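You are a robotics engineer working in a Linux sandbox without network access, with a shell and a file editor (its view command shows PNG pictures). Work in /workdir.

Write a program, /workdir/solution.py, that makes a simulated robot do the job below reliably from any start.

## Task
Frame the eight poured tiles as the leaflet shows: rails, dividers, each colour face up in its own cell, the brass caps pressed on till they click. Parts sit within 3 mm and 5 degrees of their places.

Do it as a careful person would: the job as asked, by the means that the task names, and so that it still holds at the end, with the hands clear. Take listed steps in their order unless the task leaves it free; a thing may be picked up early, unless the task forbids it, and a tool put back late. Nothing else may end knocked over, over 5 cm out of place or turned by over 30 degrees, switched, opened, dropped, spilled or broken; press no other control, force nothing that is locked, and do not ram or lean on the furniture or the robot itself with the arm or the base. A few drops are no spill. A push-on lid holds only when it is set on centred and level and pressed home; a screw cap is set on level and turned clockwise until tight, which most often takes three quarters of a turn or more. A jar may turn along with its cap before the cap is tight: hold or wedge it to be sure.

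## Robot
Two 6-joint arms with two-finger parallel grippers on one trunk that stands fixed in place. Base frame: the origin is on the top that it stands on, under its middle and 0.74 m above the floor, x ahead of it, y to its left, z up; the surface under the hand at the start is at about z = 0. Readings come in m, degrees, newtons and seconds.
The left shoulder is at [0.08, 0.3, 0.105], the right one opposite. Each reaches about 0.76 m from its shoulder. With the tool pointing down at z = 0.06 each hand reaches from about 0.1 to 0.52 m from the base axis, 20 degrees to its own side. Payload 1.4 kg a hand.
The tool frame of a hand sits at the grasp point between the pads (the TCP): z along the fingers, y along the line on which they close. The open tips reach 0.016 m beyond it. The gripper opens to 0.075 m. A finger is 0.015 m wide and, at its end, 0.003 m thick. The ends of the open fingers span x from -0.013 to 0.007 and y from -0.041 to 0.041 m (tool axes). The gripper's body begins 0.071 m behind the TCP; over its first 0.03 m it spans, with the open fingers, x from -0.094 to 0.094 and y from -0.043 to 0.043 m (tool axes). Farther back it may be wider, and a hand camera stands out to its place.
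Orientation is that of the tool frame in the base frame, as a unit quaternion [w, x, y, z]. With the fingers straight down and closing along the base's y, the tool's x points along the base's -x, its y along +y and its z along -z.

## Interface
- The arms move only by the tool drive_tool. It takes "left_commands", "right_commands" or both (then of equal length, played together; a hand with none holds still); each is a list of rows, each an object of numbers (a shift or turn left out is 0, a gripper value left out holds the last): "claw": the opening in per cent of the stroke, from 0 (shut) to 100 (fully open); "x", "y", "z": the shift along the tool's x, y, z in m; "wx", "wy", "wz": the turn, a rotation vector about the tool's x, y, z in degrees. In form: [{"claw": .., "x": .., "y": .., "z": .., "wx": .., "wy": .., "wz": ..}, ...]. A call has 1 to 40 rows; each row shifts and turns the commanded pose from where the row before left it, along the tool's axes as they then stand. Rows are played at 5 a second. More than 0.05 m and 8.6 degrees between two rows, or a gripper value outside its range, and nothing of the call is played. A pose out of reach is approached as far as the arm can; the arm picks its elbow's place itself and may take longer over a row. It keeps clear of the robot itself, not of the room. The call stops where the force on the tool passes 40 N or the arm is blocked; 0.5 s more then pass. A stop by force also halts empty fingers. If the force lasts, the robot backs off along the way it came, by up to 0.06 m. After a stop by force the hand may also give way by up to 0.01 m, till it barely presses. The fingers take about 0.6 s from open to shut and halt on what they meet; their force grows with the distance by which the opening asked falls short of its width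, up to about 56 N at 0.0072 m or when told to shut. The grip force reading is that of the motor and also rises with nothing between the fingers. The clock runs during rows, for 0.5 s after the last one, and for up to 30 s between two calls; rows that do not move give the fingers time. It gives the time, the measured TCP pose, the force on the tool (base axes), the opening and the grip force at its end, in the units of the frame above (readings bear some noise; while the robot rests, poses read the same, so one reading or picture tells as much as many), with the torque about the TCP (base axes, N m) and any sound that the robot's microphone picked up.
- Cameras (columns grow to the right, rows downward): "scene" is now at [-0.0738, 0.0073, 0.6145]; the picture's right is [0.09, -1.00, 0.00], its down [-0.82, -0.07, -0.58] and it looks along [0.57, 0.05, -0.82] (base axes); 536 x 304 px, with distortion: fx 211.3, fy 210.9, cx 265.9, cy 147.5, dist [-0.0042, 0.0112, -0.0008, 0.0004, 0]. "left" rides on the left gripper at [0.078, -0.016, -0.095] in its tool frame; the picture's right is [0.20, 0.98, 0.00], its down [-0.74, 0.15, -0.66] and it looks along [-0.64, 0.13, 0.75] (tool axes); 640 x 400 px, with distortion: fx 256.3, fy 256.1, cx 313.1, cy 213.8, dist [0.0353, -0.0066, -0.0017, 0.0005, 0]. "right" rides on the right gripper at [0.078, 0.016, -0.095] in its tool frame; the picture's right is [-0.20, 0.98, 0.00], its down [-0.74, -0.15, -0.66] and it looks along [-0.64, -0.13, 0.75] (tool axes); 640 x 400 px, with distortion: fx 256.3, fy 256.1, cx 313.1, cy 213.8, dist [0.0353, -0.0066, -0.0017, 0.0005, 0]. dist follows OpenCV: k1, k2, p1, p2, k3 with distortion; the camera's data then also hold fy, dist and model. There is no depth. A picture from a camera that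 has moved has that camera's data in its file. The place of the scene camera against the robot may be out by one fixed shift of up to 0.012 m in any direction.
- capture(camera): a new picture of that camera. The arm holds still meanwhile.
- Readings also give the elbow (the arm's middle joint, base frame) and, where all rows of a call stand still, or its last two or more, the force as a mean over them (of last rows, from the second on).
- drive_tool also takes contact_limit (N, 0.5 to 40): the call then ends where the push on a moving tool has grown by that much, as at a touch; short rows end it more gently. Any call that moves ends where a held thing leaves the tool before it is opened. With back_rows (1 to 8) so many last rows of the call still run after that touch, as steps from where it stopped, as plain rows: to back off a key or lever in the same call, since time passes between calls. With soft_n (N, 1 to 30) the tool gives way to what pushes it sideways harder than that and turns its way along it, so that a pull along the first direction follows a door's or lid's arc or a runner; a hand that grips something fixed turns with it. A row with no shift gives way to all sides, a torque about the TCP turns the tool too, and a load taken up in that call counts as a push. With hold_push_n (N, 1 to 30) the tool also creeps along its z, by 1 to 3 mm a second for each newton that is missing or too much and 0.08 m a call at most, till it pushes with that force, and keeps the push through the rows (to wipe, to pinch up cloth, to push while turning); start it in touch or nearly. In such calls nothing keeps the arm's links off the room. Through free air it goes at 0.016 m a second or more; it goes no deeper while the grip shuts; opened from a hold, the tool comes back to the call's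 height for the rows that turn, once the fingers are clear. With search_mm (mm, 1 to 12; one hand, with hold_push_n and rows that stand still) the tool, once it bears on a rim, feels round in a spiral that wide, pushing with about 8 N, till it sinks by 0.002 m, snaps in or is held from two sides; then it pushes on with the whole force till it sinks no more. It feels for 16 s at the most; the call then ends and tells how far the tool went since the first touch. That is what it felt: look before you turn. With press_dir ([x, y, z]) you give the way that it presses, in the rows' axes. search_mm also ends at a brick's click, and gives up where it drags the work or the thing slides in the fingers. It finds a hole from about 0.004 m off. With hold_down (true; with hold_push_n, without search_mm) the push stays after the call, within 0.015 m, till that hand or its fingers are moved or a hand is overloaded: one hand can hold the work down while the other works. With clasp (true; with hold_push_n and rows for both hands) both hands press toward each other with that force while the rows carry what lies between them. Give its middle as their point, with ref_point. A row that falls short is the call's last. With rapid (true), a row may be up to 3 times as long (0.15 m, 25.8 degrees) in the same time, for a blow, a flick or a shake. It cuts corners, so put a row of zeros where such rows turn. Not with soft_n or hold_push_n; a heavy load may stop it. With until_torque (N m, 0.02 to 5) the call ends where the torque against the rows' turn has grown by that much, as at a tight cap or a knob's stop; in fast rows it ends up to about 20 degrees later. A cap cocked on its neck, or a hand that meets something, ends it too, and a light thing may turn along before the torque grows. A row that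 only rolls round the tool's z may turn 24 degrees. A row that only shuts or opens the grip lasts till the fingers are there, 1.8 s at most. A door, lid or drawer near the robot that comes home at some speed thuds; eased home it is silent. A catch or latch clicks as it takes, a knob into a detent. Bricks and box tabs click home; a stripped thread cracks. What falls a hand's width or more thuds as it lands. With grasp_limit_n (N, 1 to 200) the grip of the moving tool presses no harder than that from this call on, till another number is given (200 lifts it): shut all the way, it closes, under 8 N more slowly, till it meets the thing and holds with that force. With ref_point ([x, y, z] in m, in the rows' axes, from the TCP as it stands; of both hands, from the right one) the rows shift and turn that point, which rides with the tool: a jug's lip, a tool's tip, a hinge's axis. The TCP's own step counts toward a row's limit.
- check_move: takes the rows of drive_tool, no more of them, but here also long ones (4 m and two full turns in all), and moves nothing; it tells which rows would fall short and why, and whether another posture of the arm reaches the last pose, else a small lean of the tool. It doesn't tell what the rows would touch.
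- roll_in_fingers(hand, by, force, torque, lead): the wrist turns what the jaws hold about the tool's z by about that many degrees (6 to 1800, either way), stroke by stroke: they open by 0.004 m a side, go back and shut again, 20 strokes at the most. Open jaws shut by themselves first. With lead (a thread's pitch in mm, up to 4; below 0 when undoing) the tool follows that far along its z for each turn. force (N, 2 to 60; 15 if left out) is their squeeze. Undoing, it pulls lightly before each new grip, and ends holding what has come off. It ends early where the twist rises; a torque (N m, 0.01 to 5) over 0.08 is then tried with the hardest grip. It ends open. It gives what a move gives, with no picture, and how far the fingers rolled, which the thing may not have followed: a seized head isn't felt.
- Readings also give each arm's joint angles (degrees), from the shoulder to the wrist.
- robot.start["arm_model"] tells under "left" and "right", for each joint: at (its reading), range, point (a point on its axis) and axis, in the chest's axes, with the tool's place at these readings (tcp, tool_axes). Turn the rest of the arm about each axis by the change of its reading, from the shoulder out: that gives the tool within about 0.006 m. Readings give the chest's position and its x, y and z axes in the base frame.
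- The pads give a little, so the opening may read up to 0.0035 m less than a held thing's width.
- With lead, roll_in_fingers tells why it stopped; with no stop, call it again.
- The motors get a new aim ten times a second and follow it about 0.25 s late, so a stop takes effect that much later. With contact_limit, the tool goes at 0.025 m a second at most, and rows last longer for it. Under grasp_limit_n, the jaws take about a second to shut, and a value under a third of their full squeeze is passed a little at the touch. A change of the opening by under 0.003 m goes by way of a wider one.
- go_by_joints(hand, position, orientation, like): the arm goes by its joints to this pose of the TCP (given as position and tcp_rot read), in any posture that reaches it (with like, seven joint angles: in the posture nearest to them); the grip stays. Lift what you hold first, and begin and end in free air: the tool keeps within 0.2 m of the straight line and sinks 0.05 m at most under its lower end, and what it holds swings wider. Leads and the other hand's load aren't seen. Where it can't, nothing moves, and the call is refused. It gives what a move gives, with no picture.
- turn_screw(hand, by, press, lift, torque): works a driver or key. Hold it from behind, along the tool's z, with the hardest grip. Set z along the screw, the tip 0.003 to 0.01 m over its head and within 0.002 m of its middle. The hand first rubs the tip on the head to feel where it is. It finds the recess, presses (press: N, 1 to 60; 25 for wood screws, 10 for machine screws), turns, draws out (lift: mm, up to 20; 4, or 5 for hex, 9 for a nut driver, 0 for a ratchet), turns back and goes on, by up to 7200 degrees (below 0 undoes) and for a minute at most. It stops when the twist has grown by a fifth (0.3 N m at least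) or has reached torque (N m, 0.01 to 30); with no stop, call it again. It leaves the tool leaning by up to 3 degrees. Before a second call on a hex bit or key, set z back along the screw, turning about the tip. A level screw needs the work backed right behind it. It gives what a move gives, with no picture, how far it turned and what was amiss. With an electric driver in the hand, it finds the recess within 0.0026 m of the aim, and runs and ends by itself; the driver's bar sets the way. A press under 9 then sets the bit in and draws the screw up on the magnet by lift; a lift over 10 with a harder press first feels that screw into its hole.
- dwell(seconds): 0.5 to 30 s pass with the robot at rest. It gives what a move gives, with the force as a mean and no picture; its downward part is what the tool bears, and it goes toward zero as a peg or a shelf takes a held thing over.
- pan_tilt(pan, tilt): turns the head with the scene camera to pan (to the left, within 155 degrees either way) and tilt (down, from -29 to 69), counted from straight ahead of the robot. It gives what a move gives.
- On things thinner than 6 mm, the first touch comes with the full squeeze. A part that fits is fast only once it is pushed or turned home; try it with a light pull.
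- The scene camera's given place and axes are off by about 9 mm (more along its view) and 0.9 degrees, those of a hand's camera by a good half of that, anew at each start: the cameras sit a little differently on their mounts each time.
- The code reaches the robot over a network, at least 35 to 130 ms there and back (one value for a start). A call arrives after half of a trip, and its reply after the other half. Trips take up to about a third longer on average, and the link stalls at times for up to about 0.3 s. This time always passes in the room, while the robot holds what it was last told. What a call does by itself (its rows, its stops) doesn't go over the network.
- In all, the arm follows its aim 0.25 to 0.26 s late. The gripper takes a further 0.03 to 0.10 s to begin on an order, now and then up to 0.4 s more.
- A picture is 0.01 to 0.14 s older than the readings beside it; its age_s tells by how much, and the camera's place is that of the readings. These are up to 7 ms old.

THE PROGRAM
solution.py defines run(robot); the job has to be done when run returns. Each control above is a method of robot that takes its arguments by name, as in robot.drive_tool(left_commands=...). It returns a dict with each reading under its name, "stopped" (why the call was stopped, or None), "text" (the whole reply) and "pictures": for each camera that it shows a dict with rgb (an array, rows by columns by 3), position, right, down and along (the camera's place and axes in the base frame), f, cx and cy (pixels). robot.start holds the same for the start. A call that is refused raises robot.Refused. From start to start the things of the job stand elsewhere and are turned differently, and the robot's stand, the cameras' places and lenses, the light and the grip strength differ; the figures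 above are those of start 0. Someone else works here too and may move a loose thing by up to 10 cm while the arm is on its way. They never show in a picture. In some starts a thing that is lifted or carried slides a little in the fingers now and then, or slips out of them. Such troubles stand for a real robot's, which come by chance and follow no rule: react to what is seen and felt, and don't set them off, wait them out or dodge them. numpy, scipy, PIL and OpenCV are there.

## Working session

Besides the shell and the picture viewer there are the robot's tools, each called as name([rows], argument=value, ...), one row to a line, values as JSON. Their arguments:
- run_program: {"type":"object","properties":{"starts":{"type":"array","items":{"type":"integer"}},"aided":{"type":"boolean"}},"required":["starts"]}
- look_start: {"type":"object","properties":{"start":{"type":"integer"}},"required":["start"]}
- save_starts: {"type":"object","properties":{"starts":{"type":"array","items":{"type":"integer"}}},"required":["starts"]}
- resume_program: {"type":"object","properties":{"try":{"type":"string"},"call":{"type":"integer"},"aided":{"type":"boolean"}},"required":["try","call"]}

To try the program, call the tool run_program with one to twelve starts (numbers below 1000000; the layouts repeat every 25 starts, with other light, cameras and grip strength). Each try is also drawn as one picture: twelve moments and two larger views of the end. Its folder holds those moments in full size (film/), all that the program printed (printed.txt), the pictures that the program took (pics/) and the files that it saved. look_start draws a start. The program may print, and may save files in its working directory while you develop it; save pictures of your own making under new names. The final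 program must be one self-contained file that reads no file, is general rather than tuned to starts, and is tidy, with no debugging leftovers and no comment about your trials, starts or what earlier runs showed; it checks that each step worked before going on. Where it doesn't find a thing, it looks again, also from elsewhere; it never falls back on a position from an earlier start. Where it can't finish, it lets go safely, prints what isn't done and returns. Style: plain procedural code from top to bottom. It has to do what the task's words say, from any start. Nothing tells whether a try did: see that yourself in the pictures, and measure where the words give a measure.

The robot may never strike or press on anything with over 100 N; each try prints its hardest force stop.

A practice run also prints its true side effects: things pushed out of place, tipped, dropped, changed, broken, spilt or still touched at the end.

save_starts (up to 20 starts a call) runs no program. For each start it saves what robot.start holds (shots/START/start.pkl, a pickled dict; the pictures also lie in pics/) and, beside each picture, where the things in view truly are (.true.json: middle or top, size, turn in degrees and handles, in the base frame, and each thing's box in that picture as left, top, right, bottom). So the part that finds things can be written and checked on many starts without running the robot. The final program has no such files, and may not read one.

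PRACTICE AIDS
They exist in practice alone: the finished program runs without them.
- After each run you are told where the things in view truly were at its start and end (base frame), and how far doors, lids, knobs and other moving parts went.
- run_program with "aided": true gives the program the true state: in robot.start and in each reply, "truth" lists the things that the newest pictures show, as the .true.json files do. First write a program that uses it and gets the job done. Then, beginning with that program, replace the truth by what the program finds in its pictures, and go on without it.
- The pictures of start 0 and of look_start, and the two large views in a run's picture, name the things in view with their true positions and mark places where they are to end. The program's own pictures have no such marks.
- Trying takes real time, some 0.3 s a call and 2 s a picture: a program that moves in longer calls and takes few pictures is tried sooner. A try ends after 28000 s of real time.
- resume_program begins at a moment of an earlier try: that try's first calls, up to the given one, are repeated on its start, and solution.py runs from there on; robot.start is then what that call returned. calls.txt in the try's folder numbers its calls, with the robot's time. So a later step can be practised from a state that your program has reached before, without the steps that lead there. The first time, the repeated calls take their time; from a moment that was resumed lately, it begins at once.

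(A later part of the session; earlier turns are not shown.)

```bash
cd /workdir; cat src/p7_plan.py
```

```text
# ---------------------------------------------------------------- planning grasps

def seat(x, y, z, yaw):
    return flat_pose(x * MM, y * MM, z * MM + HALF["board"][2], yaw * DEG)


# The leaflet's steps. A place is a kind of part and its pose on the board; x is away from the robot, y to its left.
CELLS = [(x, y) for x in (32, -32) for y in (96, 32, -32, -96)]
STEPS = [[("long rail", seat(x, 0, 6, 90)) for x in (69, -69)],
         [("short rail", seat(0, y, 6, 0)) for y in (133, -133)],
         [("cap", seat(x, y, 18.5, 0)) for x in (69, -69) for y in (133, -133)],
         [("long divider", seat(0, 0, 5, 90))],
         [("short divider", seat(0, y, 5, 0)) for y in (64, -64, 0)],
         [(colour, seat(x, y, 10, 0)) for colour, (x, y) in zip(TILES[:4], CELLS[:4])],
         [(colour, seat(x, y, 10, 0)) for colour, (x, y) in zip(TILES[4:], CELLS[4:])]]
# How far over its seat a part is free of the others.
ENTRY = {"long rail": 20, "short rail": 14, "cap": 8} | dict.fromkeys(("long divider", "short divider") + TILES, 12)
# Where the fingers take a part: from its middle toward the hand's camera, the best first, and over its bottom.
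HOLDS = {"long rail": (70, 55, 88, 35, 105), "short rail": (15, 28, 0, 40), "long divider": (45, 32, 92, 70, 15),
         "short divider": (-17, -21, 22, 30, -30)} | dict.fromkeys(("cap",) + TILES, (0,))
TIP_HEIGHT = dict.fromkeys(HOLDS, 2.5) | dict.fromkeys(TILES, 13)
PITCHES = (*range(-15, 41, 5), 44, 48)
FINGER_GAP = 2.5 * MM


def twins(kind):
    """The turns that leave a thing looking the same."""
    return pose(axes=turn(Z * np.arange(0, 2 * np.pi - 0.01, symmetry(kind))[:, None]))


def grasps(kind, holds, pitches, rolls, heights):
    """Poses of the tool in a thing's frame, and what each costs."""
    rank, pitch, roll, height = (grid.ravel() for grid in np.meshgrid(range(len(holds)), pitches, rolls, heights))
    axes = turn(X * roll[:, None] * DEG) @ turn(Y * pitch[:, None] * DEG) @ np.diag([1.0, -1, -1])
    side = HALF[kind][1] + FINGER_GAP + 3 * MM
    tips = apply(pose(axes=axes), np.array([(x * MM, y, 16 * MM) for x in (7, -5) for y in (side, -side)]))
    places = np.c_[np.array(holds)[rank] * MM - tips[..., 0].mean(1), -tips[..., 1].mean(1),
                   height * MM - HALF[kind][2] - tips[..., 2].min(1)]
    tools = pose(places, axes)
    low = (apply(tools, BODY_BALLS[:, :3])[..., 2] - BODY_BALLS[:, 3]).min(1) + HALF[kind][2]
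    costs = 0.25 * rank + ((pitch - 12) / 25) ** 2 + (roll / 10) ** 2 + ramp(low, 0.015, 0)
    tools, costs = tools[low > 0], costs[low > 0]
    if kind != upright(kind):
        return np.concatenate([tools, pose(axes=turn(Z * np.pi)) @ tools]), np.tile(costs, 2)
    return tools, costs


def setting_grasps(kind):
    return grasps(kind, HOLDS[kind], PITCHES, [0], [TIP_HEIGHT[kind]])


def moving_grasps(kind):
    """Grasps that are only good for moving a thing; they may also lean sideways."""
    if is_bar(kind):
        holds = HOLDS[upright(kind)] + (0, -30, HALF[kind][0] / MM - 14)
        return grasps(kind, holds, PITCHES, (0, -10, 10, -18, 18, -25, 25), [2])
    if upright(kind) == "cap":
        return grasps(kind, [0], PITCHES, (0, -10, 10, -18, 18), [2])
    return grasps(kind, (0, 0.56 * HALF[kind][0] / MM), PITCHES, (0, -10, 10), (2, 13))


def tipping_grasps(kind):
    """Grasps with which a tumbled thing can be stood on its edge past its balance; with that pose, and the costs."""
    half, along = HALF[kind], 1 if is_bar(kind) else 0
    if is_bar(kind):
        tools, costs = grasps(kind, HOLDS[upright(kind)], range(0, 41, 8), [0], [5])
    else:
        tools, costs = grasps(kind, [0], range(-48, 49, 6), [0], [half[2] / MM - 4])
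    balance = np.arctan2(half[along], half[2]) / DEG
    angles = np.linspace(balance + 4, 90, 10)
    axes = tipped(kind, -angles[:, None])
    edges = pose(Z * (np.abs(axes[:, 2]) @ half + 4.5 * MM)[:, None], axes)
    balls = hand_balls(2 * (half[1] + FINGER_GAP))
    clear = (apply(edges[:, None] @ tools, balls[:, :3])[..., 2] - balls[:, 3]).min(-1) > 0.5 * MM
    steepest = np.where(clear, np.arange(len(angles))[:, None], -1).max(0)
    costs = 0.3 * costs + 3 * ramp(angles[steepest] - balance, 20, 4) + (90 - angles[steepest]) / 45
    return tools[steepest >= 0], edges[steepest[steepest >= 0]], costs[steepest >= 0]


def strain(hand, frames, kind, lift, things):
    """What it costs to have the open fingers at these poses; infinite where that can't be."""
    costs = np.full(frames.shape[:-2], np.inf)
    wrists = apply(frames, np.array([[-0.043, 0, -0.131]]))[..., 0, :] - foot_of(hand)
    facing = (frames[..., :2, 0] * wrists[..., :2]).sum(-1) < 0.55 * np.linalg.norm(wrists[..., :2], axis=-1)
    likely = facing & (np.linalg.norm(wrists, axis=-1) < 0.65)
    if likely.any():
        joints, room = solve(world[hand], np.stack([frames[likely], shifted(frames[likely], Z * lift)]))
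        table, near, around = clearances(hand, joints[0], hand_balls(2 * (HALF[kind][1] + FINGER_GAP)), things)
        room, near = room.min(0) / DEG, np.where(table > 0, near, -1)
        costs[likely] = np.where((room > 1.5) & (near > 0.3 * MM) & (around > -4 * MM), 2.5 * ramp(room, 9, 1.5)
                                 + 3 * ramp(near, 4 * MM, 0) ** 2 + 4.5 * ramp(around, 0.025, -0.005) ** 2, np.inf)
        for awkward in world[hand]["awkward"]:
            costs[likely] += 1.5 * is_near(frames[likely], awkward, (25, 25, 100), 12)
    return costs


def ways_to_hold(hand, kind, frames, tools, lift, things):
    """For each pose of a thing and each grasp, the least cost over the thing's twins, and which twin that is."""
    costs = strain(hand, frames[..., None, None, :, :] @ twins(kind) @ tools[:, None], kind, lift, things)
    return costs.min(-1), costs.argmin(-1)


def free_spots(thing):
    """Poses at which a thing could be put down on the way: on the bare table, or on the empty board."""
    kind, area, random = thing["kind"], kit_area(), world["random"]
    places = np.c_[random.uniform(area[::2], area[1::2], (5000, 2)), np.full(5000, HALF[kind][2])]
    spots = pose(places, turn(Z * random.uniform(0, np.pi, (5000, 1))))
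    points = apply(spots, spine(kind)[::3])
    width = HALF[kind][1] * (1.4 if upright(kind) in TILES else 1) + 0.016 + 0.015 * (kind != upright(kind))
    robot = np.min([np.linalg.norm(points - foot_of(hand), axis=-1) for hand in HANDS] + [
        np.linalg.norm(points, axis=-1) + 0.04], 0) - 0.12
    spots = spots[np.min([distance_to(obstacles(thing), points), room_at(points) - 0.01, robot], 0).min(-1) > width]
    boards = world["board"]["pose"] @ np.array([seat(x, y, HALF[kind][2] / MM, yaw) for x in (-25, 0, 25)
                                                for y in (-50, 0, 50) for yaw in range(0, 180, 30)])
    points = apply(boards, spine(kind))
    inside = (np.abs(apply(inverse(world["board"]["pose"]), points)[..., :2]) < (0.055, 0.135)).all((1, 2))
    return np.concatenate([spots[:150], boards[inside & (distance_to(obstacles(thing)[2:], points).min(1) > width)]])


def cost_of(plan):
    return plan["cost"]


def make_plan(thing, place, hands=HANDS):
    """The best way to take a thing straight to its place: hand, grasp, the thing's pose on the board, and cost."""
    kind, others = thing["kind"], obstacles(thing)
    tools, costs = setting_grasps(kind)
    plans = []
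    for hand in hands:
        picks, first = ways_to_hold(hand, kind, thing["pose"], tools, 0.012, others)
        sets, last = ways_to_hold(hand, kind, world["board"]["pose"] @ place, tools, (ENTRY[kind] + 4) * MM, others)
        best = np.argmin(costs + picks + sets)
        cost = (costs + picks + sets)[best] + 0.3 * is_parked(hand)
        plans.append({"hand": hand, "cost": cost, "grasp": twins(kind)[first[best]] @ tools[best],
                      "place": place @ twins(kind)[last[best]] @ inverse(twins(kind)[first[best]])})
    return min(plans, key=cost_of)


def best_move(thing, hand, tools, costs, ends, spots, onward):
    """The best way to take a thing to one of these spots. For each grasp, ends holds the thing's last pose on a spot."""
    kind, others = thing["kind"], obstacles(thing)
    picks, first = ways_to_hold(hand, kind, thing["pose"], tools, 0.008, others)
    few = np.argsort(costs + picks)[:6]
    turns = twins(kind) if kind == upright(kind) else twins("long rail")
    lasts = spots[:, None, None] @ turns[:, None] @ ends[few]
    totals = (costs + picks)[few] + strain(hand, lasts @ tools[few], kind, 0.012, others) + (
        onward + 2 * np.linalg.norm(spots[:, :3, 3] - thing["pose"][:3, 3], axis=1))[:, None, None]
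    best = np.unravel_index(totals.argmin(), totals.shape)
    twin = twins(kind)[first[few[best[2]]]]
    return {"hand": hand, "cost": totals.min(), "grasp": twin @ tools[few[best[2]]], "spot": lasts[best] @ inverse(twin)}


def make_tipping(thing, hands):
    """The best way to tip a tumbled thing toward upright on a free spot."""
    tools, edges, costs = tipping_grasps(thing["kind"])
    spots = free_spots(thing) @ pose(-Z * HALF[thing["kind"]][2])
    return min((best_move(thing, hand, tools, costs, edges, spots, 0) for hand in hands), key=cost_of)


def make_relay(thing, place, hands, away=None):
    """The best way to take a thing to a free spot from which it can go on, well away from another thing."""
    kind, others, spots = thing["kind"], obstacles(thing), free_spots(thing)
    if away:
        spots = spots[distance_to([away], apply(spots, spine(kind))).min(1) > 0.18]
        spots = spots[distance_to([world["nest"]], spots[:, :3, 3] * (1, 1, 0)) > 0]
    if not len(spots):
        return {"cost": np.inf}
    onward = np.full(len(spots), np.inf)
    for hand in HANDS:
        if kind == upright(kind):
            tools, costs = setting_grasps(kind)
            costs = costs + ways_to_hold(hand, kind, world["board"]["pose"] @ place, tools, (ENTRY[kind] + 4) * MM, others)[0]
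        else:
            tools, _, costs = tipping_grasps(kind)
        few = np.argsort(costs)[:4]
        onward = np.minimum(onward, (costs[few] + ways_to_hold(hand, kind, spots, tools[few], 0.012, others)[0]).min(1))
    best, (tools, costs) = np.argsort(onward)[:60], moving_grasps(kind)
    ends = pose(np.zeros((len(tools), 3)))
    return min((best_move(thing, hand, tools, costs + 2, ends, spots[best], onward[best]) for hand in hands), key=cost_of)


def choose_plan(thing, place, hands, away=None):
    if away:
        return make_relay(thing, place, hands, away)
    plan = make_plan(thing, place, hands) if thing["kind"] in PARTS else make_tipping(thing, hands)
    return plan if plan["cost"] < 4 else min(plan, make_relay(thing, place, hands), key=cost_of)


def blocker_of(thing, place):
    """A loose part without which there would be a way to take a thing; or None."""
    others = [other for other in standing(thing) if other["state"] == "loose"]
    for other in sorted(others, key=lambda other: distance_to([other], thing["pose"][:3, 3]))[:3]:
        other["state"] = "lost"
        cost = choose_plan(thing, place, HANDS)["cost"]
        other["state"] = "loose"
        if np.isfinite(cost):
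            return other
    return None
```

```bash
cd /workdir; cat src/p8_skills.py src/p9_run.py
```

```text
# ---------------------------------------------------------------- picking

def corners_of(kind):
    return HALF[kind] * [(x, y, -1) for x in (-1, 1) for y in (-1, 1)]


def is_seen(thing):
    return thing["samples"] >= 4 and thing["agreement"] > 0.4 and thing["ends"] > 0.3


def is_gripped(hand, kind):
    return -3.5 * MM < opening_of(hand) - 2 * HALF[kind][1] < 2.5 * MM


def working_opening(thing, frame):
    """How far the fingers may open around a thing with the tool at this pose."""
    narrow = 2 * (HALF[thing["kind"]][1] + FINGER_GAP)
    balls = hand_balls(narrow)
    near = (distance_to(obstacles(thing)[2:], apply(frame, balls[:, :3])) - balls[:, 3]).min()
    return narrow + 2 * np.clip((near - FINGER_GAP) / 2, 0, 3 * MM)


def lower(hand, goal, pace, force):
    """Lowers the tool to a pose, or till it touches. Friction may pass for a touch, so it goes on while it sinks."""
    for attempt in range(4):
        height = tool_pose(hand)[2, 3]
        glide(hand, goal, pace, contact_limit=force)
        if tool_pose(hand)[2, 3] < goal[2, 3] + 1.5 * MM or attempt and tool_pose(hand)[2, 3] > height - MM:
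            return


def go_over(thing, plan):
    set_claw(plan["hand"], 2 * HALF[thing["kind"]][1] + 0.022)
    travel(plan["hand"], above(plan["hand"], thing["pose"] @ plan["grasp"], 0.05))
    loosen(thing["slot"], spread((1, 1, 0), (0, 0, 1)))
    take_stock(look(plan["hand"]))


def approach(thing, place, away=None):
    """Goes over a thing with a plan that still fits after a close look, and gives that plan; None if there is none."""
    hands = HANDS
    for _ in range(4):
        plan, before = choose_plan(thing, place, hands, away), thing["pose"]
        if np.isinf(plan["cost"]) and hands != HANDS:
            plan = choose_plan(thing, place, HANDS, away)
        if np.isinf(plan["cost"]):
            hands = HANDS
            peer_at(before[:3, 3])
        else:
            hands = (plan["hand"],)
            go_over(thing, plan)
            if not is_seen(thing):
                thing["state"] = "lost"
            elif thing["state"] == "loose" and is_near(before, thing["pose"], 4, 4):
                return plan
        if thing["state"] == "lost":
            raise Failed(f"the {thing['kind']} is not where it was")
    return None


def pinched(kind, frame):
    """A thing's pose in the tool's frame once the fingers have squared it up between them."""
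    across = max((frame @ twins(kind))[:, :3, 1], key=lambda axis: abs(axis[1]))
    across = across * np.sign(across[1])
    return pose(frame[:3, 3] * (1, 0, 1), turn(np.cross(across, Y)) @ frame[:3, :3])


def grip(thing, plan):
    """Goes down from over a thing and shuts the fingers on it."""
    hand, kind = plan["hand"], thing["kind"]
    lift = HALF[kind][2] - apply(plan["grasp"], FINGER_BALLS[:2, :3])[:, 2].min() + 6 * MM
    set_claw(hand, working_opening(thing, thing["pose"] @ plan["grasp"]))
    follow(hand, [above(hand, thing["pose"] @ pose(Z * lift) @ plan["grasp"], 0)], 0.5)
    look(hand)
    if not is_seen(thing):
        thing["state"] = "lost"
        raise Failed(f"the {kind} is not under the fingers")
    goal = thing["pose"] @ plan["grasp"]
    glide(hand, true_chain(world[hand], above(hand, thing["pose"] @ pose(Z * (lift - 3 * MM)) @ plan["grasp"], 0))[0])
    lower(hand, goal, 0.1, 12)
    if not is_near(tool_pose(hand), goal, (4, 4, 3), 3):
        raise Failed(f"the fingers did not get down around the {kind}")
    frame = inverse(tool_pose(hand)) @ thing["pose"]
    set_claw(hand, 0)
    if not is_gripped(hand, kind):
        thing["state"] = "lost"
        raise Failed(f"the fingers missed the {kind}")
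    thing.update(state=hand, pose=pinched(kind, frame), usual=0.75)
    forget(thing["slot"], spread(0.05, 0.05))
    loosen_grip(thing, spread((0.6, 0.3, 0.5), (0.5, 0.6, 0.5)))


def check_load(hand):
    """Looks how the held thing sits in the fingers, since it may have slid. The fingers hide most of a cap."""
    thing = held_by(hand)
    if not is_gripped(hand, thing["kind"]):
        raise Failed(f"the {thing['kind']} slipped out")
    is_cap = upright(thing["kind"]) == "cap"
    along, down = (0.2, 0.2) if is_cap else (0.6, 0.2) if is_bar(thing["kind"]) else (0.6, 0.6)
    loosen_grip(thing, spread((along, 0.05, down), (0.05, 0.6, 0.05)))
    view = look(hand)
    if not is_cap:
        if thing["agreement"] < max(thing["usual"] - 0.2, 0.55) or not is_seen(thing):
            refit(view, thing, grip_doubt(thing, spread((4, 0.6, 3), (1, 7, 1))))
        thing["usual"] = thing["agreement"]
        if thing["agreement"] < 0.35:
            raise Failed(f"the {thing['kind']} is not seen in the fingers")


# ---------------------------------------------------------------- setting down

def let_go(hand):
    thing = held_by(hand)
    thing.update(pose=pose_of(thing), state="loose")
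    set_claw(hand, working_opening(thing, tool_pose(hand)))
    rise(hand, 0.04)


def put_down(hand, spot_pose, grasp):
    """Lays the held thing on a free spot."""
    thing = held_by(hand)
    travel(hand, above(hand, spot_pose @ grasp, 0.03))
    look(hand)
    lower(hand, shifted(spot_pose @ grasp, -2 * MM * Z), 0.1, 8)
    let_go(hand)
    lay(thing, flat_pose(*thing["pose"][:2, 3], spot_pose[2, 3], yaw_of(thing["pose"])), 3, 3)


def tip_over(hand, edge_pose, grasp):
    """Stands the held thing on its edge, past its balance, and draws the fingers out. How it ends has to be seen."""
    thing = held_by(hand)
    travel(hand, above(hand, edge_pose @ grasp, 0.025))
    look(hand)
    lower(hand, shifted(edge_pose @ grasp, -6 * MM * Z), 0.08, 6)
    thing.update(pose=pose_of(thing), state="lost")
    set_claw(hand, 2 * HALF[thing["kind"]][1] + 3 * MM)
    glide(hand, tool_pose(hand) @ pose(-0.02 * Z), 0.1)
    rise(hand, 0.04)


def set_aside(hand):
    """Lays the held thing on the nearest free spot, as it sits in the fingers."""
    thing = held_by(hand)
    spots, grasp = free_spots(thing), inverse(thing["pose"])
    spots = (spots[:, None] @ twins(thing["kind"])).reshape(-1, 4, 4)
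    costs = strain(hand, spots @ grasp, thing["kind"], 0.012, obstacles(thing))
    costs = costs + 10 * np.linalg.norm(spots[:, :3, 3] - pose_of(thing)[:3, 3], axis=1)
    if not np.isfinite(costs).any():
        raise Failed(f"there is no room for the {thing['kind']}")
    put_down(hand, spots[costs.argmin()], grasp)


def target_of(thing, place):
    """Where a thing belongs. The parts that it has to fit between count as they really sit."""
    goal = world["board"]["pose"] @ place
    shifts, weights = np.zeros(3), np.full(3, 1e-6)
    for other in standing(thing)[2:]:
        touching = distance_to([other], apply(goal, np.vstack([spine(thing["kind"]), HALF[thing["kind"]] * (X, -X, Y, -Y)])))
        if other["state"] == "set" and other["kind"] not in TILES + ("cap",) and touching.min() < 4 * MM:
            own = inverse(world["board"]["pose"] @ other["place"])
            error = apply(other["pose"] @ own, goal[None, :3, 3])[0] - goal[:3, 3]
            binds = np.abs(other["pose"][:3, 1]) + 4 * (thing["kind"] == "short divider" and other["kind"] == "long divider")
            shifts, weights = shifts + error * binds, weights + binds
    if thing["kind"].endswith("rail") or thing["kind"] == "cap":
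        return goal
    return shifted(goal, shifts / weights * (1, 1, 0))


def miss_of(thing, frame):
    """How far the lower corners of a thing are from those of a pose."""
    return apply(pose_of(thing), corners_of(thing["kind"])) - apply(frame, corners_of(thing["kind"]))


def tool_for(thing, place, shift):
    """The tool's pose at which the held thing is this far from its place."""
    return shifted(target_of(thing, place), shift) @ inverse(thing["pose"])


def sink(thing, place, goal):
    """Lowers the tool toward a pose, and gives the heights of the held thing's corners over its seat."""
    lower(thing["state"], goal, 0.06, 6)
    jolt_board()
    loosen_grip(thing, spread((0.3, 0, 0.3), (0, 1.5, 0)))
    check_load(thing["state"])
    return miss_of(thing, target_of(thing, place))[:, 2]


def over_seat(thing, place, depth):
    """The pose straight below the tool at which the held thing would be this far under its seat."""
    return shifted(tool_pose(thing["state"]), -Z * (miss_of(thing, target_of(thing, place))[:, 2].mean() + depth))


def wiggle(thing, place, size):
    """Rubs the held thing round its place in growing circles, bearing down lightly, so that it finds the way in."""
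    hand, shares = thing["state"], np.linspace(0, 1, 37)
    middle = tool_for(thing, place, Z * miss_of(thing, target_of(thing, place))[:, 2].mean())
    circles = size * (0.45 + 0.55 * shares) * np.exp(2j * np.pi * (3 * shares + world["random"].random()))
    shifts = np.c_[circles.real, circles.imag, -(1.5 + 2 * shares) * MM]
    trace(hand, shifted(middle, np.vstack([shifts, shifts[-1] * Z])), 0.05, contact_limit=20)


def press(thing, place):
    """Presses a cap down, harder each time. Tells whether it has clicked or is seen to be home."""
    clicks = world["clicks"]
    for force in (14, 20, 28):
        glide(thing["state"], over_seat(thing, place, 0.02), 0.05, contact_limit=force)
        if world["clicks"] > clicks:
            return True
    return (np.abs(pose_of(thing) - target_of(thing, place))[:3, 3] < np.array([2.5, 2.5, 0.8]) * MM).all()


def hover(thing, place, shift):
    """Brings the held thing this far from its place. The joints' friction may leave it short, so it tries again."""
    hand = thing["state"]
    for _ in range(3):
        glide(hand, tool_for(thing, place, shift))
        if is_near(tool_pose(hand), tool_for(thing, place, shift), (1.2, 1.2, 2.5), 1):
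            break
    check_load(hand)


def is_in(kind, heights, attempt):
    """Whether the heights of a held thing's corners over its seat tell that it has gone in."""
    return max(heights.mean(), heights.max() - 3.5 * MM) < (4.5 if kind == "cap" else 2.5 + 0.15 * attempt) * MM


def off_line(place):
    """How far the long divider is from the board's middle line where a short one is to cross it."""
    crossing = (world["board"]["pose"] @ place)[None, :3, 3]
    return abs(apply(inverse(world["long divider"]["pose"]), crossing)[0, 1])


def insert(thing, place):
    """Lowers the held thing into its place. Where it catches, it is rubbed about, or lifted and aimed anew."""
    hand, kind, clicks = thing["state"], thing["kind"], world["clicks"]
    entry, bias = (ENTRY[kind] + 3) * MM, np.zeros(3)
    travel(hand, above(hand, tool_for(thing, place, bias), entry + 0.011))
    check_load(hand)
    for attempt in range(8):
        hover(thing, place, bias + Z * entry)
        heights, last = sink(thing, place, tool_for(thing, place, bias - 3 * MM * Z)), np.inf
        bias -= 0.5 * np.clip(miss_of(thing, target_of(thing, place)).mean(0), -3 * MM, 3 * MM) * (1, 1, 0)
        # Rubbing shoves the loose dividers about, so a tile is aimed anew a few times first.
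        while not is_in(kind, heights, attempt) and heights.mean() < last - 1.5 * MM and (attempt > 3 or kind not in TILES):
            last = heights.mean()
            wiggle(thing, place, (3 + 0.2 * attempt) * MM)
            heights = sink(thing, place, over_seat(thing, place, 3 * MM))
        if world["clicks"] > clicks and kind == "cap":
            return
        if is_in(kind, heights, attempt) and (kind != "cap" or press(thing, place)):
            return
        rise(hand, max(entry - heights.min(), 2 * MM), 0.15)
        if kind == "short divider" and off_line(place) > 1.4 * MM:
            raise Failed("the long divider has shifted")
    world[hand]["awkward"].append(tool_pose(hand))
    raise Failed(f"the {kind} does not go in")


def off_centre(thing, place):
    """How far a tile is from the middle of its play, or the long divider's notches are from the middle line."""
    frame = inverse(world["board"]["pose"] @ place) @ pose_of(thing)
    if thing["kind"] in TILES:
        return np.linalg.norm(frame[:2, 3])
    return np.abs(apply(frame, np.outer((-0.064, 0.064), X))[:, 1]).max()


def centre(thing, place):
    """Nudges the held thing to the middle of its play."""
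    for attempt in range(20):
        if off_centre(thing, place) < ((1.2 if thing["kind"] in TILES else 0.4) + 0.02 * attempt) * MM:
            return
        glide(thing["state"], shifted(world["board"]["pose"] @ place, Z * MM) @ inverse(thing["pose"]))
        jolt_board()
        check_load(thing["state"])


def adjust(thing):
    """Takes hold of a part in the frame and centres it without lifting it out."""
    place = thing["place"]
    plan = make_plan(thing, place)
    if np.isfinite(plan["cost"]):
        go_over(thing, plan)
        grip(thing, plan)
        try:
            check_load(plan["hand"])
            centre(thing, place)
        finally:
            let_go(plan["hand"])
            sits_well(plan["hand"], thing, place)


def set_in(thing, plan):
    """Sets the held thing in its place. A rail is pushed outward on its pegs, to leave room for the dividers."""
    hand, place, kind = plan["hand"], plan["place"], thing["kind"]
    insert(thing, place)
    if kind.endswith("rail"):
        away = world["board"]["pose"][:3, :3] @ np.sign(place[:3, 3] * (1, 1, 0))
        glide(hand, shifted(tool_pose(hand), 3.5 * MM * away))
        jolt_board()
    if kind == "long divider":
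        centre(thing, place)
    let_go(hand)
    if not sits_well(hand, thing, place):
        raise Failed(f"the {kind} does not sit right")


def sits_well(hand, thing, place):
    """Looks whether a thing lies in its place, and notes it as set if so. A bar is looked at from the side."""
    tie(thing, place, world["board"], spread((0.7, 0.7, 0.2), (0.2, 0.1, 0.03 / HALF[thing["kind"]][0])))
    thing["place"] = place
    set_claw(hand, STROKE)
    if HALF[thing["kind"]][0] > 0.05:
        joints = view_over(hand, thing["pose"][:3, 3], 0.11, np.outer((1, -1), thing["pose"][:3, 1]))
        if joints is not None:
            travel(hand, joints)
    view = take_stock(look(hand))
    if thing["kind"] != "cap":
        if not is_seen(thing) or thing["worse half"] < 0.6:
            refit(view, thing, np.diag(spread(3, (3, 0.3 / HALF[thing["kind"]][0], 2)) ** 2), 4 * MM)
        misses = np.abs(miss_of(thing, world["board"]["pose"] @ place))
        if not is_seen(thing) or misses[:, 2].max() > 2.5 * MM or misses.mean(0).max() > 2.8 * MM:
            thing["state"] = "loose"
    return thing["state"] == "set"


# ---------------------------------------------------------------- the job

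def loose(kind):
    return [thing for thing in standing() if upright(thing["kind"]) == kind and thing["state"] == "loose"]


def carry(thing, plan):
    """Takes a thing from under the hand to its place or to a spot on the way."""
    grip(thing, plan)
    rise(plan["hand"], 0.035)
    check_load(plan["hand"])
    if "place" in plan:
        set_in(thing, plan)
    elif plan["spot"][2, 2] > 0.99:
        put_down(plan["hand"], plan["spot"], plan["grasp"])
    else:
        tip_over(plan["hand"], plan["spot"], plan["grasp"])


def make_room(thing, place):
    """Moves a loose part that is in the way of taking a thing."""
    other = blocker_of(thing, place)
    plan = other and approach(other, dict(open_places())[upright(other["kind"])], thing)
    if not plan:
        thing["state"] = "lost"
        raise Failed(f"there is no way to take the {thing['kind']}")
    carry(other, plan)


def urgency(thing, place):
    """Of the parts of a kind, one that lies on the nest comes first, then the one that is easiest to set."""
    cost = min(make_plan(thing, place)["cost"], 20) if thing["kind"] in PARTS else 0
    return 30 * (distance_to([world["nest"]], apply(thing["pose"], spine(thing["kind"])) * (1, 1, 0)).min() < 0) - cost


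def bring(kind, place):
    """Fills one place with a part of this kind."""
    if kind == "short divider" and off_line(place) > MM:
        adjust(world["long divider"])
    for _ in range(8):
        for thing in lost():
            search(thing)
        if not loose(kind):
            raise Failed(f"a {kind} can't be found")
        thing = max(loose(kind), key=lambda thing: urgency(thing, place))
        plan = approach(thing, place)
        if plan:
            carry(thing, plan)
        else:
            make_room(thing, place)
        if thing["state"] == "set":
            return
    raise Failed(f"the {kind} did not get near its place")


def recover():
    """Gets both hands free and clear after a step has failed."""
    for hand in HANDS:
        thing = held_by(hand)
        if thing and not is_gripped(hand, thing["kind"]):
            thing.update(pose=pose_of(thing), state="lost")
            set_claw(hand, 2 * HALF[thing["kind"]][1] + 0.01)
        if tool_pose(hand)[2, 3] < 0.06:
            rise(hand, 0.03)
        if held_by(hand):
            set_aside(hand)


def open_places():
    filled = [thing for thing in standing()[2:] if thing["state"] == "set"]
    return [(kind, place) for places in STEPS for kind, place in places if not any(
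        thing["kind"] == kind and np.allclose(thing["place"][:3, 3], place[:3, 3]) for thing in filled)]


def look_over():
    """Looks the full frame over from close by, and centres the tiles that their neighbours have pushed aside."""
    tiles = [thing for thing in standing() if thing["kind"] in TILES]
    for tile in tiles:
        loosen(tile["slot"], spread((0.5, 0.5, 0), (0, 0, 0.5)))
    for point in apply(world["board"]["pose"], np.outer((0.065, -0.065), Y)):
        glance(sorted(HANDS, key=is_parked), point, 0.12)
    for tile in tiles:
        if tile["state"] == "set" and off_centre(tile, tile["place"]) > 2.3 * MM:
            adjust(tile)


def work():
    """Fills the places in order, then looks the frame over. A step that fails is tried again, a few times."""
    failures, checked = 0, False
    while open_places() or not checked:
        try:
            if failures:
                recover()
            if open_places():
                bring(*open_places()[0])
            else:
                look_over()
                checked = True
            failures = 0
        except (Failed, world["robot"].Refused) as trouble:
            failures += 1
            if failures > 8:
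                raise
            print(f"Trying again: {trouble}")


def run(robot):
    set_up(robot)
    try:
        survey()
        work()
    except (Failed, robot.Refused) as trouble:
        print(f"Stopped: {trouble}. Not in place: {', '.join(kind for kind, _ in open_places())}")
    try:
        recover()
        park(HANDS)
    except (Failed, robot.Refused) as trouble:
        print(f"The hands may not be clear: {trouble}")
```

```bash
cd /workdir; cat dev/rec.py; cat solution.py; cat dev/loader.py; cat build.py; cat lg.sh; cat exam_test.py; ls runs | tail -30
```

```text
# development wrapper: logs calls, draws overlays, saves the state for resuming
import pickle,copy,traceback,functools
LOG=open('log.txt','w');RAW=open('raw.pkl','wb')
def say(*a):
    print(f"[{Rec.n} {world['reply'].get('clock',0):.0f}s]",*a,file=LOG,flush=True)
class Rec:
    n=0;truth=[]
    def __init__(s,robot): s.r=robot;s.start=robot.start;s.Refused=robot.Refused
    def __getattr__(s,name):
        def f(**k):
            Rec.n+=1;r=getattr(s.r,name)(**k)
            if name!='capture': pickle.dump((Rec.n,name,k,{a:b for a,b in r.items() if a not in('pictures','truth','text')},{h:world[h]['aim'] for h in HANDS if h in world},sys._getframe(3).f_code.co_name,sys._getframe(5).f_code.co_name),RAW);RAW.flush()
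            if name=='capture': Rec.truth=r.get('truth') or []
            if name=='drive_tool':
                h='left' if 'left_commands' in k else 'right';R=k[h+'_commands'];o={a:b for a,b in k.items() if 'commands' not in a and a!='press_dir'}
                extra={a:b for a,b in r.items() if not a.startswith(('left_','right_','chest','head','text','truth','pictures','clock','stopped in','stops so')) and b and 'allow' not in a}
                if 'changed by as much' in extra.get('stopped',''): extra['stopped']='TOUCH'
                if o or extra or VERBOSE: say('drive',h[0],len(R),f"{np.linalg.norm([sum(x.get(c,0) for x in R) for c in 'xyz'])*1000:.1f}",*o.values(),'F',r[h+'_contact_force'],'op',r[h+'_opening'],extra or '')
            return r
        return f
VERBOSE=False
def save_state(tag):
    pickle.dump((Rec.n,{k:v for k,v in world.items() if k!='robot'}),open(f'state_{Rec.n:04d}_{tag}.pkl','wb'))
def errs(th):
    T=[t for t in Rec.truth if kind_of(t['name'])==upright(th['kind'])]
    if not T or th['state']=='lost': return ''
    P=pose_of(th);t=min(T,key=lambda t:np.linalg.norm(P[:3,3]-t['centre']));s=symmetry(th['kind'])/DEG
    return f"true z {t['centre'][2]*1000:.0f} t{t['tilt']}"
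_study=study
def study(view):
    pickle.dump(({'truth':Rec.truth,**{k:v for k,v in view.items() if k not in('image','chances')}},{k:v for k,v in world.items() if k not in('robot','bare','room','reply')}),open(f'view_{Rec.n:04d}.pkl','wb'))
    H=[t for t in world['things'] if t['state']==view['camera']];P0=H and H[0]['pose'];C0=camera_pose(view)
    ok=_study(view)
    bad=[f"{t['kind']}:{t['samples']}:{t['agreement']:.2f}" for t in world['things'] if t['state']!='lost' and t.get('samples',0)>15 and t['agreement']<.5]
    s=f"cam {np.linalg.norm(gap(C0,camera_pose(view))[:3])*1000:.1f}"
    if H:
        t=H[0];s+=f" held {t['samples']}:{t['agreement']:.2f}:{t['ends']:.2f} slid {np.round(gap(P0,t['pose'])/spread(1,1),1)[[0,2,4]]}"
        if CUR.get('place') is not None:
            g=gap(target_of(t,CUR['place']),pose_of(t))/spread(1,1)
            if np.abs(g[:2]).max()<20: s+=f" off {np.round(g,1)} {errs(t)}"
    say('study',view['camera'][0],'' if ok else 'UNMATCHED',f"{view['agreement']:.2f}",s,bad or '')
    cv2.imwrite(f"v{Rec.n:04d}.jpg",draw(view,1 if view['camera']!='scene' else 2),[cv2.IMWRITE_JPEG_QUALITY,90])
    return ok
CUR={}
def hook(name,before=None,after=None):
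    f=globals()[name]
    def g(*a,**k):
        if before: before(*a,**k)
        r=f(*a,**k)
        if after: after(r,*a,**k)
        return r
    globals()[name]=g
hook('bring',lambda kind,place:(CUR.clear(),say('=== BRING',kind,place[:2,3]*1000),save_state('bring')))
hook('choose_plan',after=lambda p,t,*a:say('plan',t['kind'],np.round(t['pose'][:2,3]*1000),desc(p),np.round(p['spot'][:3,3]*1000) if 'spot' in p else ''))
hook('set_in',lambda t,p:(CUR.update(place=p['place']),world.update(cur=(t,p)),save_state('set')))
hook('sits_well',after=lambda r,h,t,p:say('SITS',r,t['samples'],round(t['agreement'],2),round(t['worse half'],2),round(t['ends'],2),np.round(gap(world['board']['pose']@p,t['pose'])/spread(1,1),1),errs(t)))
hook('refit',lambda v,t,*n:CUR.update(P=t['pose'],a=t['agreement']),lambda r,v,t,*n:say('REFIT',t['kind'],round(CUR['a'],2),round(t['agreement'],2),np.round(gap(CUR['P'],t['pose'])/spread(1,1),1)))
hook('pinched',lambda k,f:say('pinch',np.round(f[:3,3]*1000,1),'op',[opening_of(h) for h in HANDS]))
hook('wiggle',lambda t,p,s:say('WIGGLE',round(s*1000,1)))
hook('adjust',lambda t:(CUR.update(place=t['place']),say('ADJUST',t['kind'],round(off_centre(t,t['place'])*1000,1))))
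hook('look_over',after=lambda r:say('FINAL',[round(float(np.linalg.norm((inverse(world['board']['pose']@t['place'])@t['pose'])[:2,3])*1000),1) for t in standing()[2:] if 'place' in t]))
hook('make_room',lambda t,p:say('MAKEROOM',t['kind']))
hook('peer_at',lambda p:say('PEER',p*1000))
hook('search',lambda t:say('SEARCH',t['kind'],t['pose'][:3,3]*1000))
def _exam(r,t,f):
    T=[x for x in Rec.truth if kind_of(x['name'])==upright(t['kind'])];T=sorted(T,key=lambda x:np.linalg.norm(f[:3,3]-x['centre']))[:1]
    say('EXAMINED',r,t['kind'],np.round(t['pose'][:3,3]*1000),'tilt',round(np.degrees(np.arccos(min(1,t['pose'][2,2])))),'from',np.round(f[:2,3]*1000),[(x['centre'],x['yaw'],x['tilt']) for x in T])
hook('examine',lambda t,f:(world.update(cur=(t,f)),save_state('exam')),_exam)
hook('tip_over',lambda *a:say('TIP'))
MAXFAIL=8
def dev_run(robot,body,state=None):
    t0=time.time();robot=Rec(robot)
    try:
        if state:
            Rec.n,w=pickle.load(open(state,'rb'));world.update(w,robot=robot);world.setdefault('clicks',0)
            for h in HANDS: world[h].setdefault('awkward',[])
            for t in world['things']: t.setdefault('ends',1)
        else: set_up(robot)
        body()
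    except Exception:
        say(traceback.format_exc());_print(traceback.format_exc()[-150:])
    save_state('end');say('real',time.time()-t0)
_print=print
def print(*a,**k):
    if 'file' in k: return _print(*a,**k)
    say('PRINT',*a);Rec.fails=getattr(Rec,'fails',0)+1
    if Rec.fails>MAXFAIL: raise RuntimeError('too many failures')
exec(open('/workdir/dev/dv.py').read())
exec(open('/workdir/dev/rec.py').read())
MAXFAIL=30
PL={k:p for S in STEPS for k,p in S}
def tumble(t,rng):
    """take it, hold it aslant in the air over the table or the board, and let it fall"""
    plan=approach(t,PL[t['kind']]);h=plan['hand'];grip(t,plan);rise(h,.035);check_load(h)
    k=t['kind'];g=inverse(t['pose']);S=free_spots(t);S=(S[:,None]@twins(k)[::6 if k=='cap' else 1]).reshape(-1,4,4)
    for ang in ((75,65,55) if is_bar(k) else (85,70,55,40)):
        sg=rng.choice([-1,1],len(S))
        ax=(t['pose'][:3,:3].T@(X if is_bar(k) else Y))
        F=shifted(S@pose(axes=turn(ax*sg[:,None]*ang*DEG)),Z*rng.uniform(.04,.07))
        c=strain(h,F@g,k,.01,obstacles(t))+rng.random(len(S))*2+4*np.linalg.norm(F[:,:2,3]-(.37,world['nest']['pose'][1,3]),axis=1)
        if np.isfinite(c.min()): break
    travel(h,above(h,F[c.argmin()]@g,0));say('DROP',k,ang)
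    t.update(pose=pose_of(t),state='lost');set_claw(h,STROKE);glide(h,tool_pose(h)@pose(-.02*Z),1)
def body():
    survey();rng=np.random.default_rng(int(abs(world['things'][2]['pose'][0,3])*1e6))
    kinds=['cap','long rail','short divider',rng.choice(TILES[3:]),'cap','cream','long divider','short rail','gold']
    k0=rng.integers(9);used=[]
    for k in (kinds*2)[k0:k0+6]:
        k=str(k)
        try:
            recover()
            t=min([t for t in loose(k) if not any(t is u for u in used)],key=lambda t:make_plan(t,PL[k])['cost']);used.append(t);say('=== PART',k)
            tumble(t,rng)
            for i in range(4):
                search(t)
                if t['state']=='lost' or t['kind'] in PARTS: break
                plan=approach(t,PL[k])
                if not plan: break
                carry(t,plan)
            if t['state']=='loose' and t['kind'] in PARTS and distance_to([world['nest']],t['pose'][:3,3]*(1,1,0))<.01:
                plan=approach(t,PL[k],world['nest'])
                if plan: carry(t,plan)
        except (Failed,world['robot'].Refused) as e: print('F',e)
    recover();park(HANDS)
def run(robot):
    dev_run(robot,body)
exec(open('/workdir/dev/dv.py').read())
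exec(open('/workdir/dev/rec.py').read())
def body():
    survey();work();recover();park(HANDS);_print('ALL SET')
def run(robot):
    dev_run(robot,body)
import glob
s=''.join(open(f).read() for f in sorted(glob.glob('/workdir/src/p*.py')))
open('/workdir/solution.py','w').write(s);compile(s,'s','exec');print(len(s.splitlines()),'lines, longest',max(map(len,s.splitlines())))
#!/bin/bash
# lg.sh run from to : compact log between call numbers
awk -v a=$2 -v b=$3 '{n=substr($1,2)+0} n>=a&&n<=b' runs/$1*/log.txt | sed -E 's/ +/ /g; s/\[ /[/g; s/ \]/]/g; s/study //; s/drive /d/; s/^\[([0-9]+) [0-9]+s\]/\1/; s/\{.stopped.: .TOUCH.\}/TOUCH/; s/([0-9])\.0?([] ,])/\1\2/g' | cut -c1-${4:-170}
exec(open('dev/dv.py').read())
def cases(pat):
    for d in sorted(glob.glob(f'runs/{pat}')):
        L=[int(l[1:].split()[0]) for l in open(d+'/log.txt') if 'EXAMINED' in l]
        for S in sorted(glob.glob(d+'/state_*exam*')):
            n0=int(S.split('state_')[1][:4]);n=[x for x in L if x>n0]
            if n: yield d,S,n0,n[0]
def load_case(d,S,n0,n):
    _,w=pickle.load(open(S,'rb'));t,f=w['cur'];scenes=[];T=[]
    for x in [x for x in sorted(glob.glob(d+'/view_*')) if n0<int(x[-8:-4])<=n]:
        v=load_view(x);study(v);scenes.append(scene_of(v));T+=v['truth']
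    part=upright(t['kind']);T=sorted([x for x in T if kind_of(x['name'])==part],key=lambda x:np.linalg.norm(f[:3,3]-x['centre']))[:1]
    return part,scenes,f,T and (T[0] if np.linalg.norm(f[:3,3]-T[0]['centre'])<.09 else None)
if __name__=='__main__':
  for i,(d,S,n0,n) in enumerate(cases(sys.argv[1])):
    if i%int(sys.argv[2])!=int(sys.argv[3]): continue
    part=upright(pickle.load(open(S,'rb'))[1]['cur'][0]['kind'])
    if len(sys.argv)>4 and not any(a in part or a=='tile' and part in TILES or a==f'{d[-3:]}:{n}' for a in sys.argv[4:]): continue
    part,scenes,f,T=load_case(d,S,n0,n)
    if not scenes: continue
    t0=time.time();share,kind,F=best_stance(part,scenes,f)
    M=[max((x[0] for x in world['fits'] if x[2]==part+s),default=0) for s in STANCES]
    ex=''
    if part in TILES:
        U=F@pose(axes=tipped(part,-90*(kind.endswith(STANCES[1]))));ex=f"sw {swirls(scenes,U)*1000:.1f} {swirls(scenes,U@pose(axes=turn(X*np.pi)))*1000:.1f}"
    print(f"{d[-3:]}:{n} {part} {STANCES.index(kind[len(part):])} {share:.2f} {np.round(M).astype(int)} z{F[2,3]*1000:.0f} t{np.degrees(np.arccos(min(1,F[2,2]))):.0f} | "+(f"z{T['centre'][2]*1000:.0f} t{T['tilt']}" if T else '-'),ex,flush=True)
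    pickle.dump((kind,F),open(f'{d}/fit_{n}.pkl','wb'))
013_start100
014_start100
015_start100
016_start100
016_start101
017_start100
017_start101
017_start102
017_start103
018_start103
019_start100
019_start102
019_start103
019_start104
019_start105
019_start106
020_start100
021_start104
022_start103
022_start105
022_start107
022_start108
022_start109
022_start110
023_start111
023_start112
023_start113
023_start114
023_start117
023_start120
```

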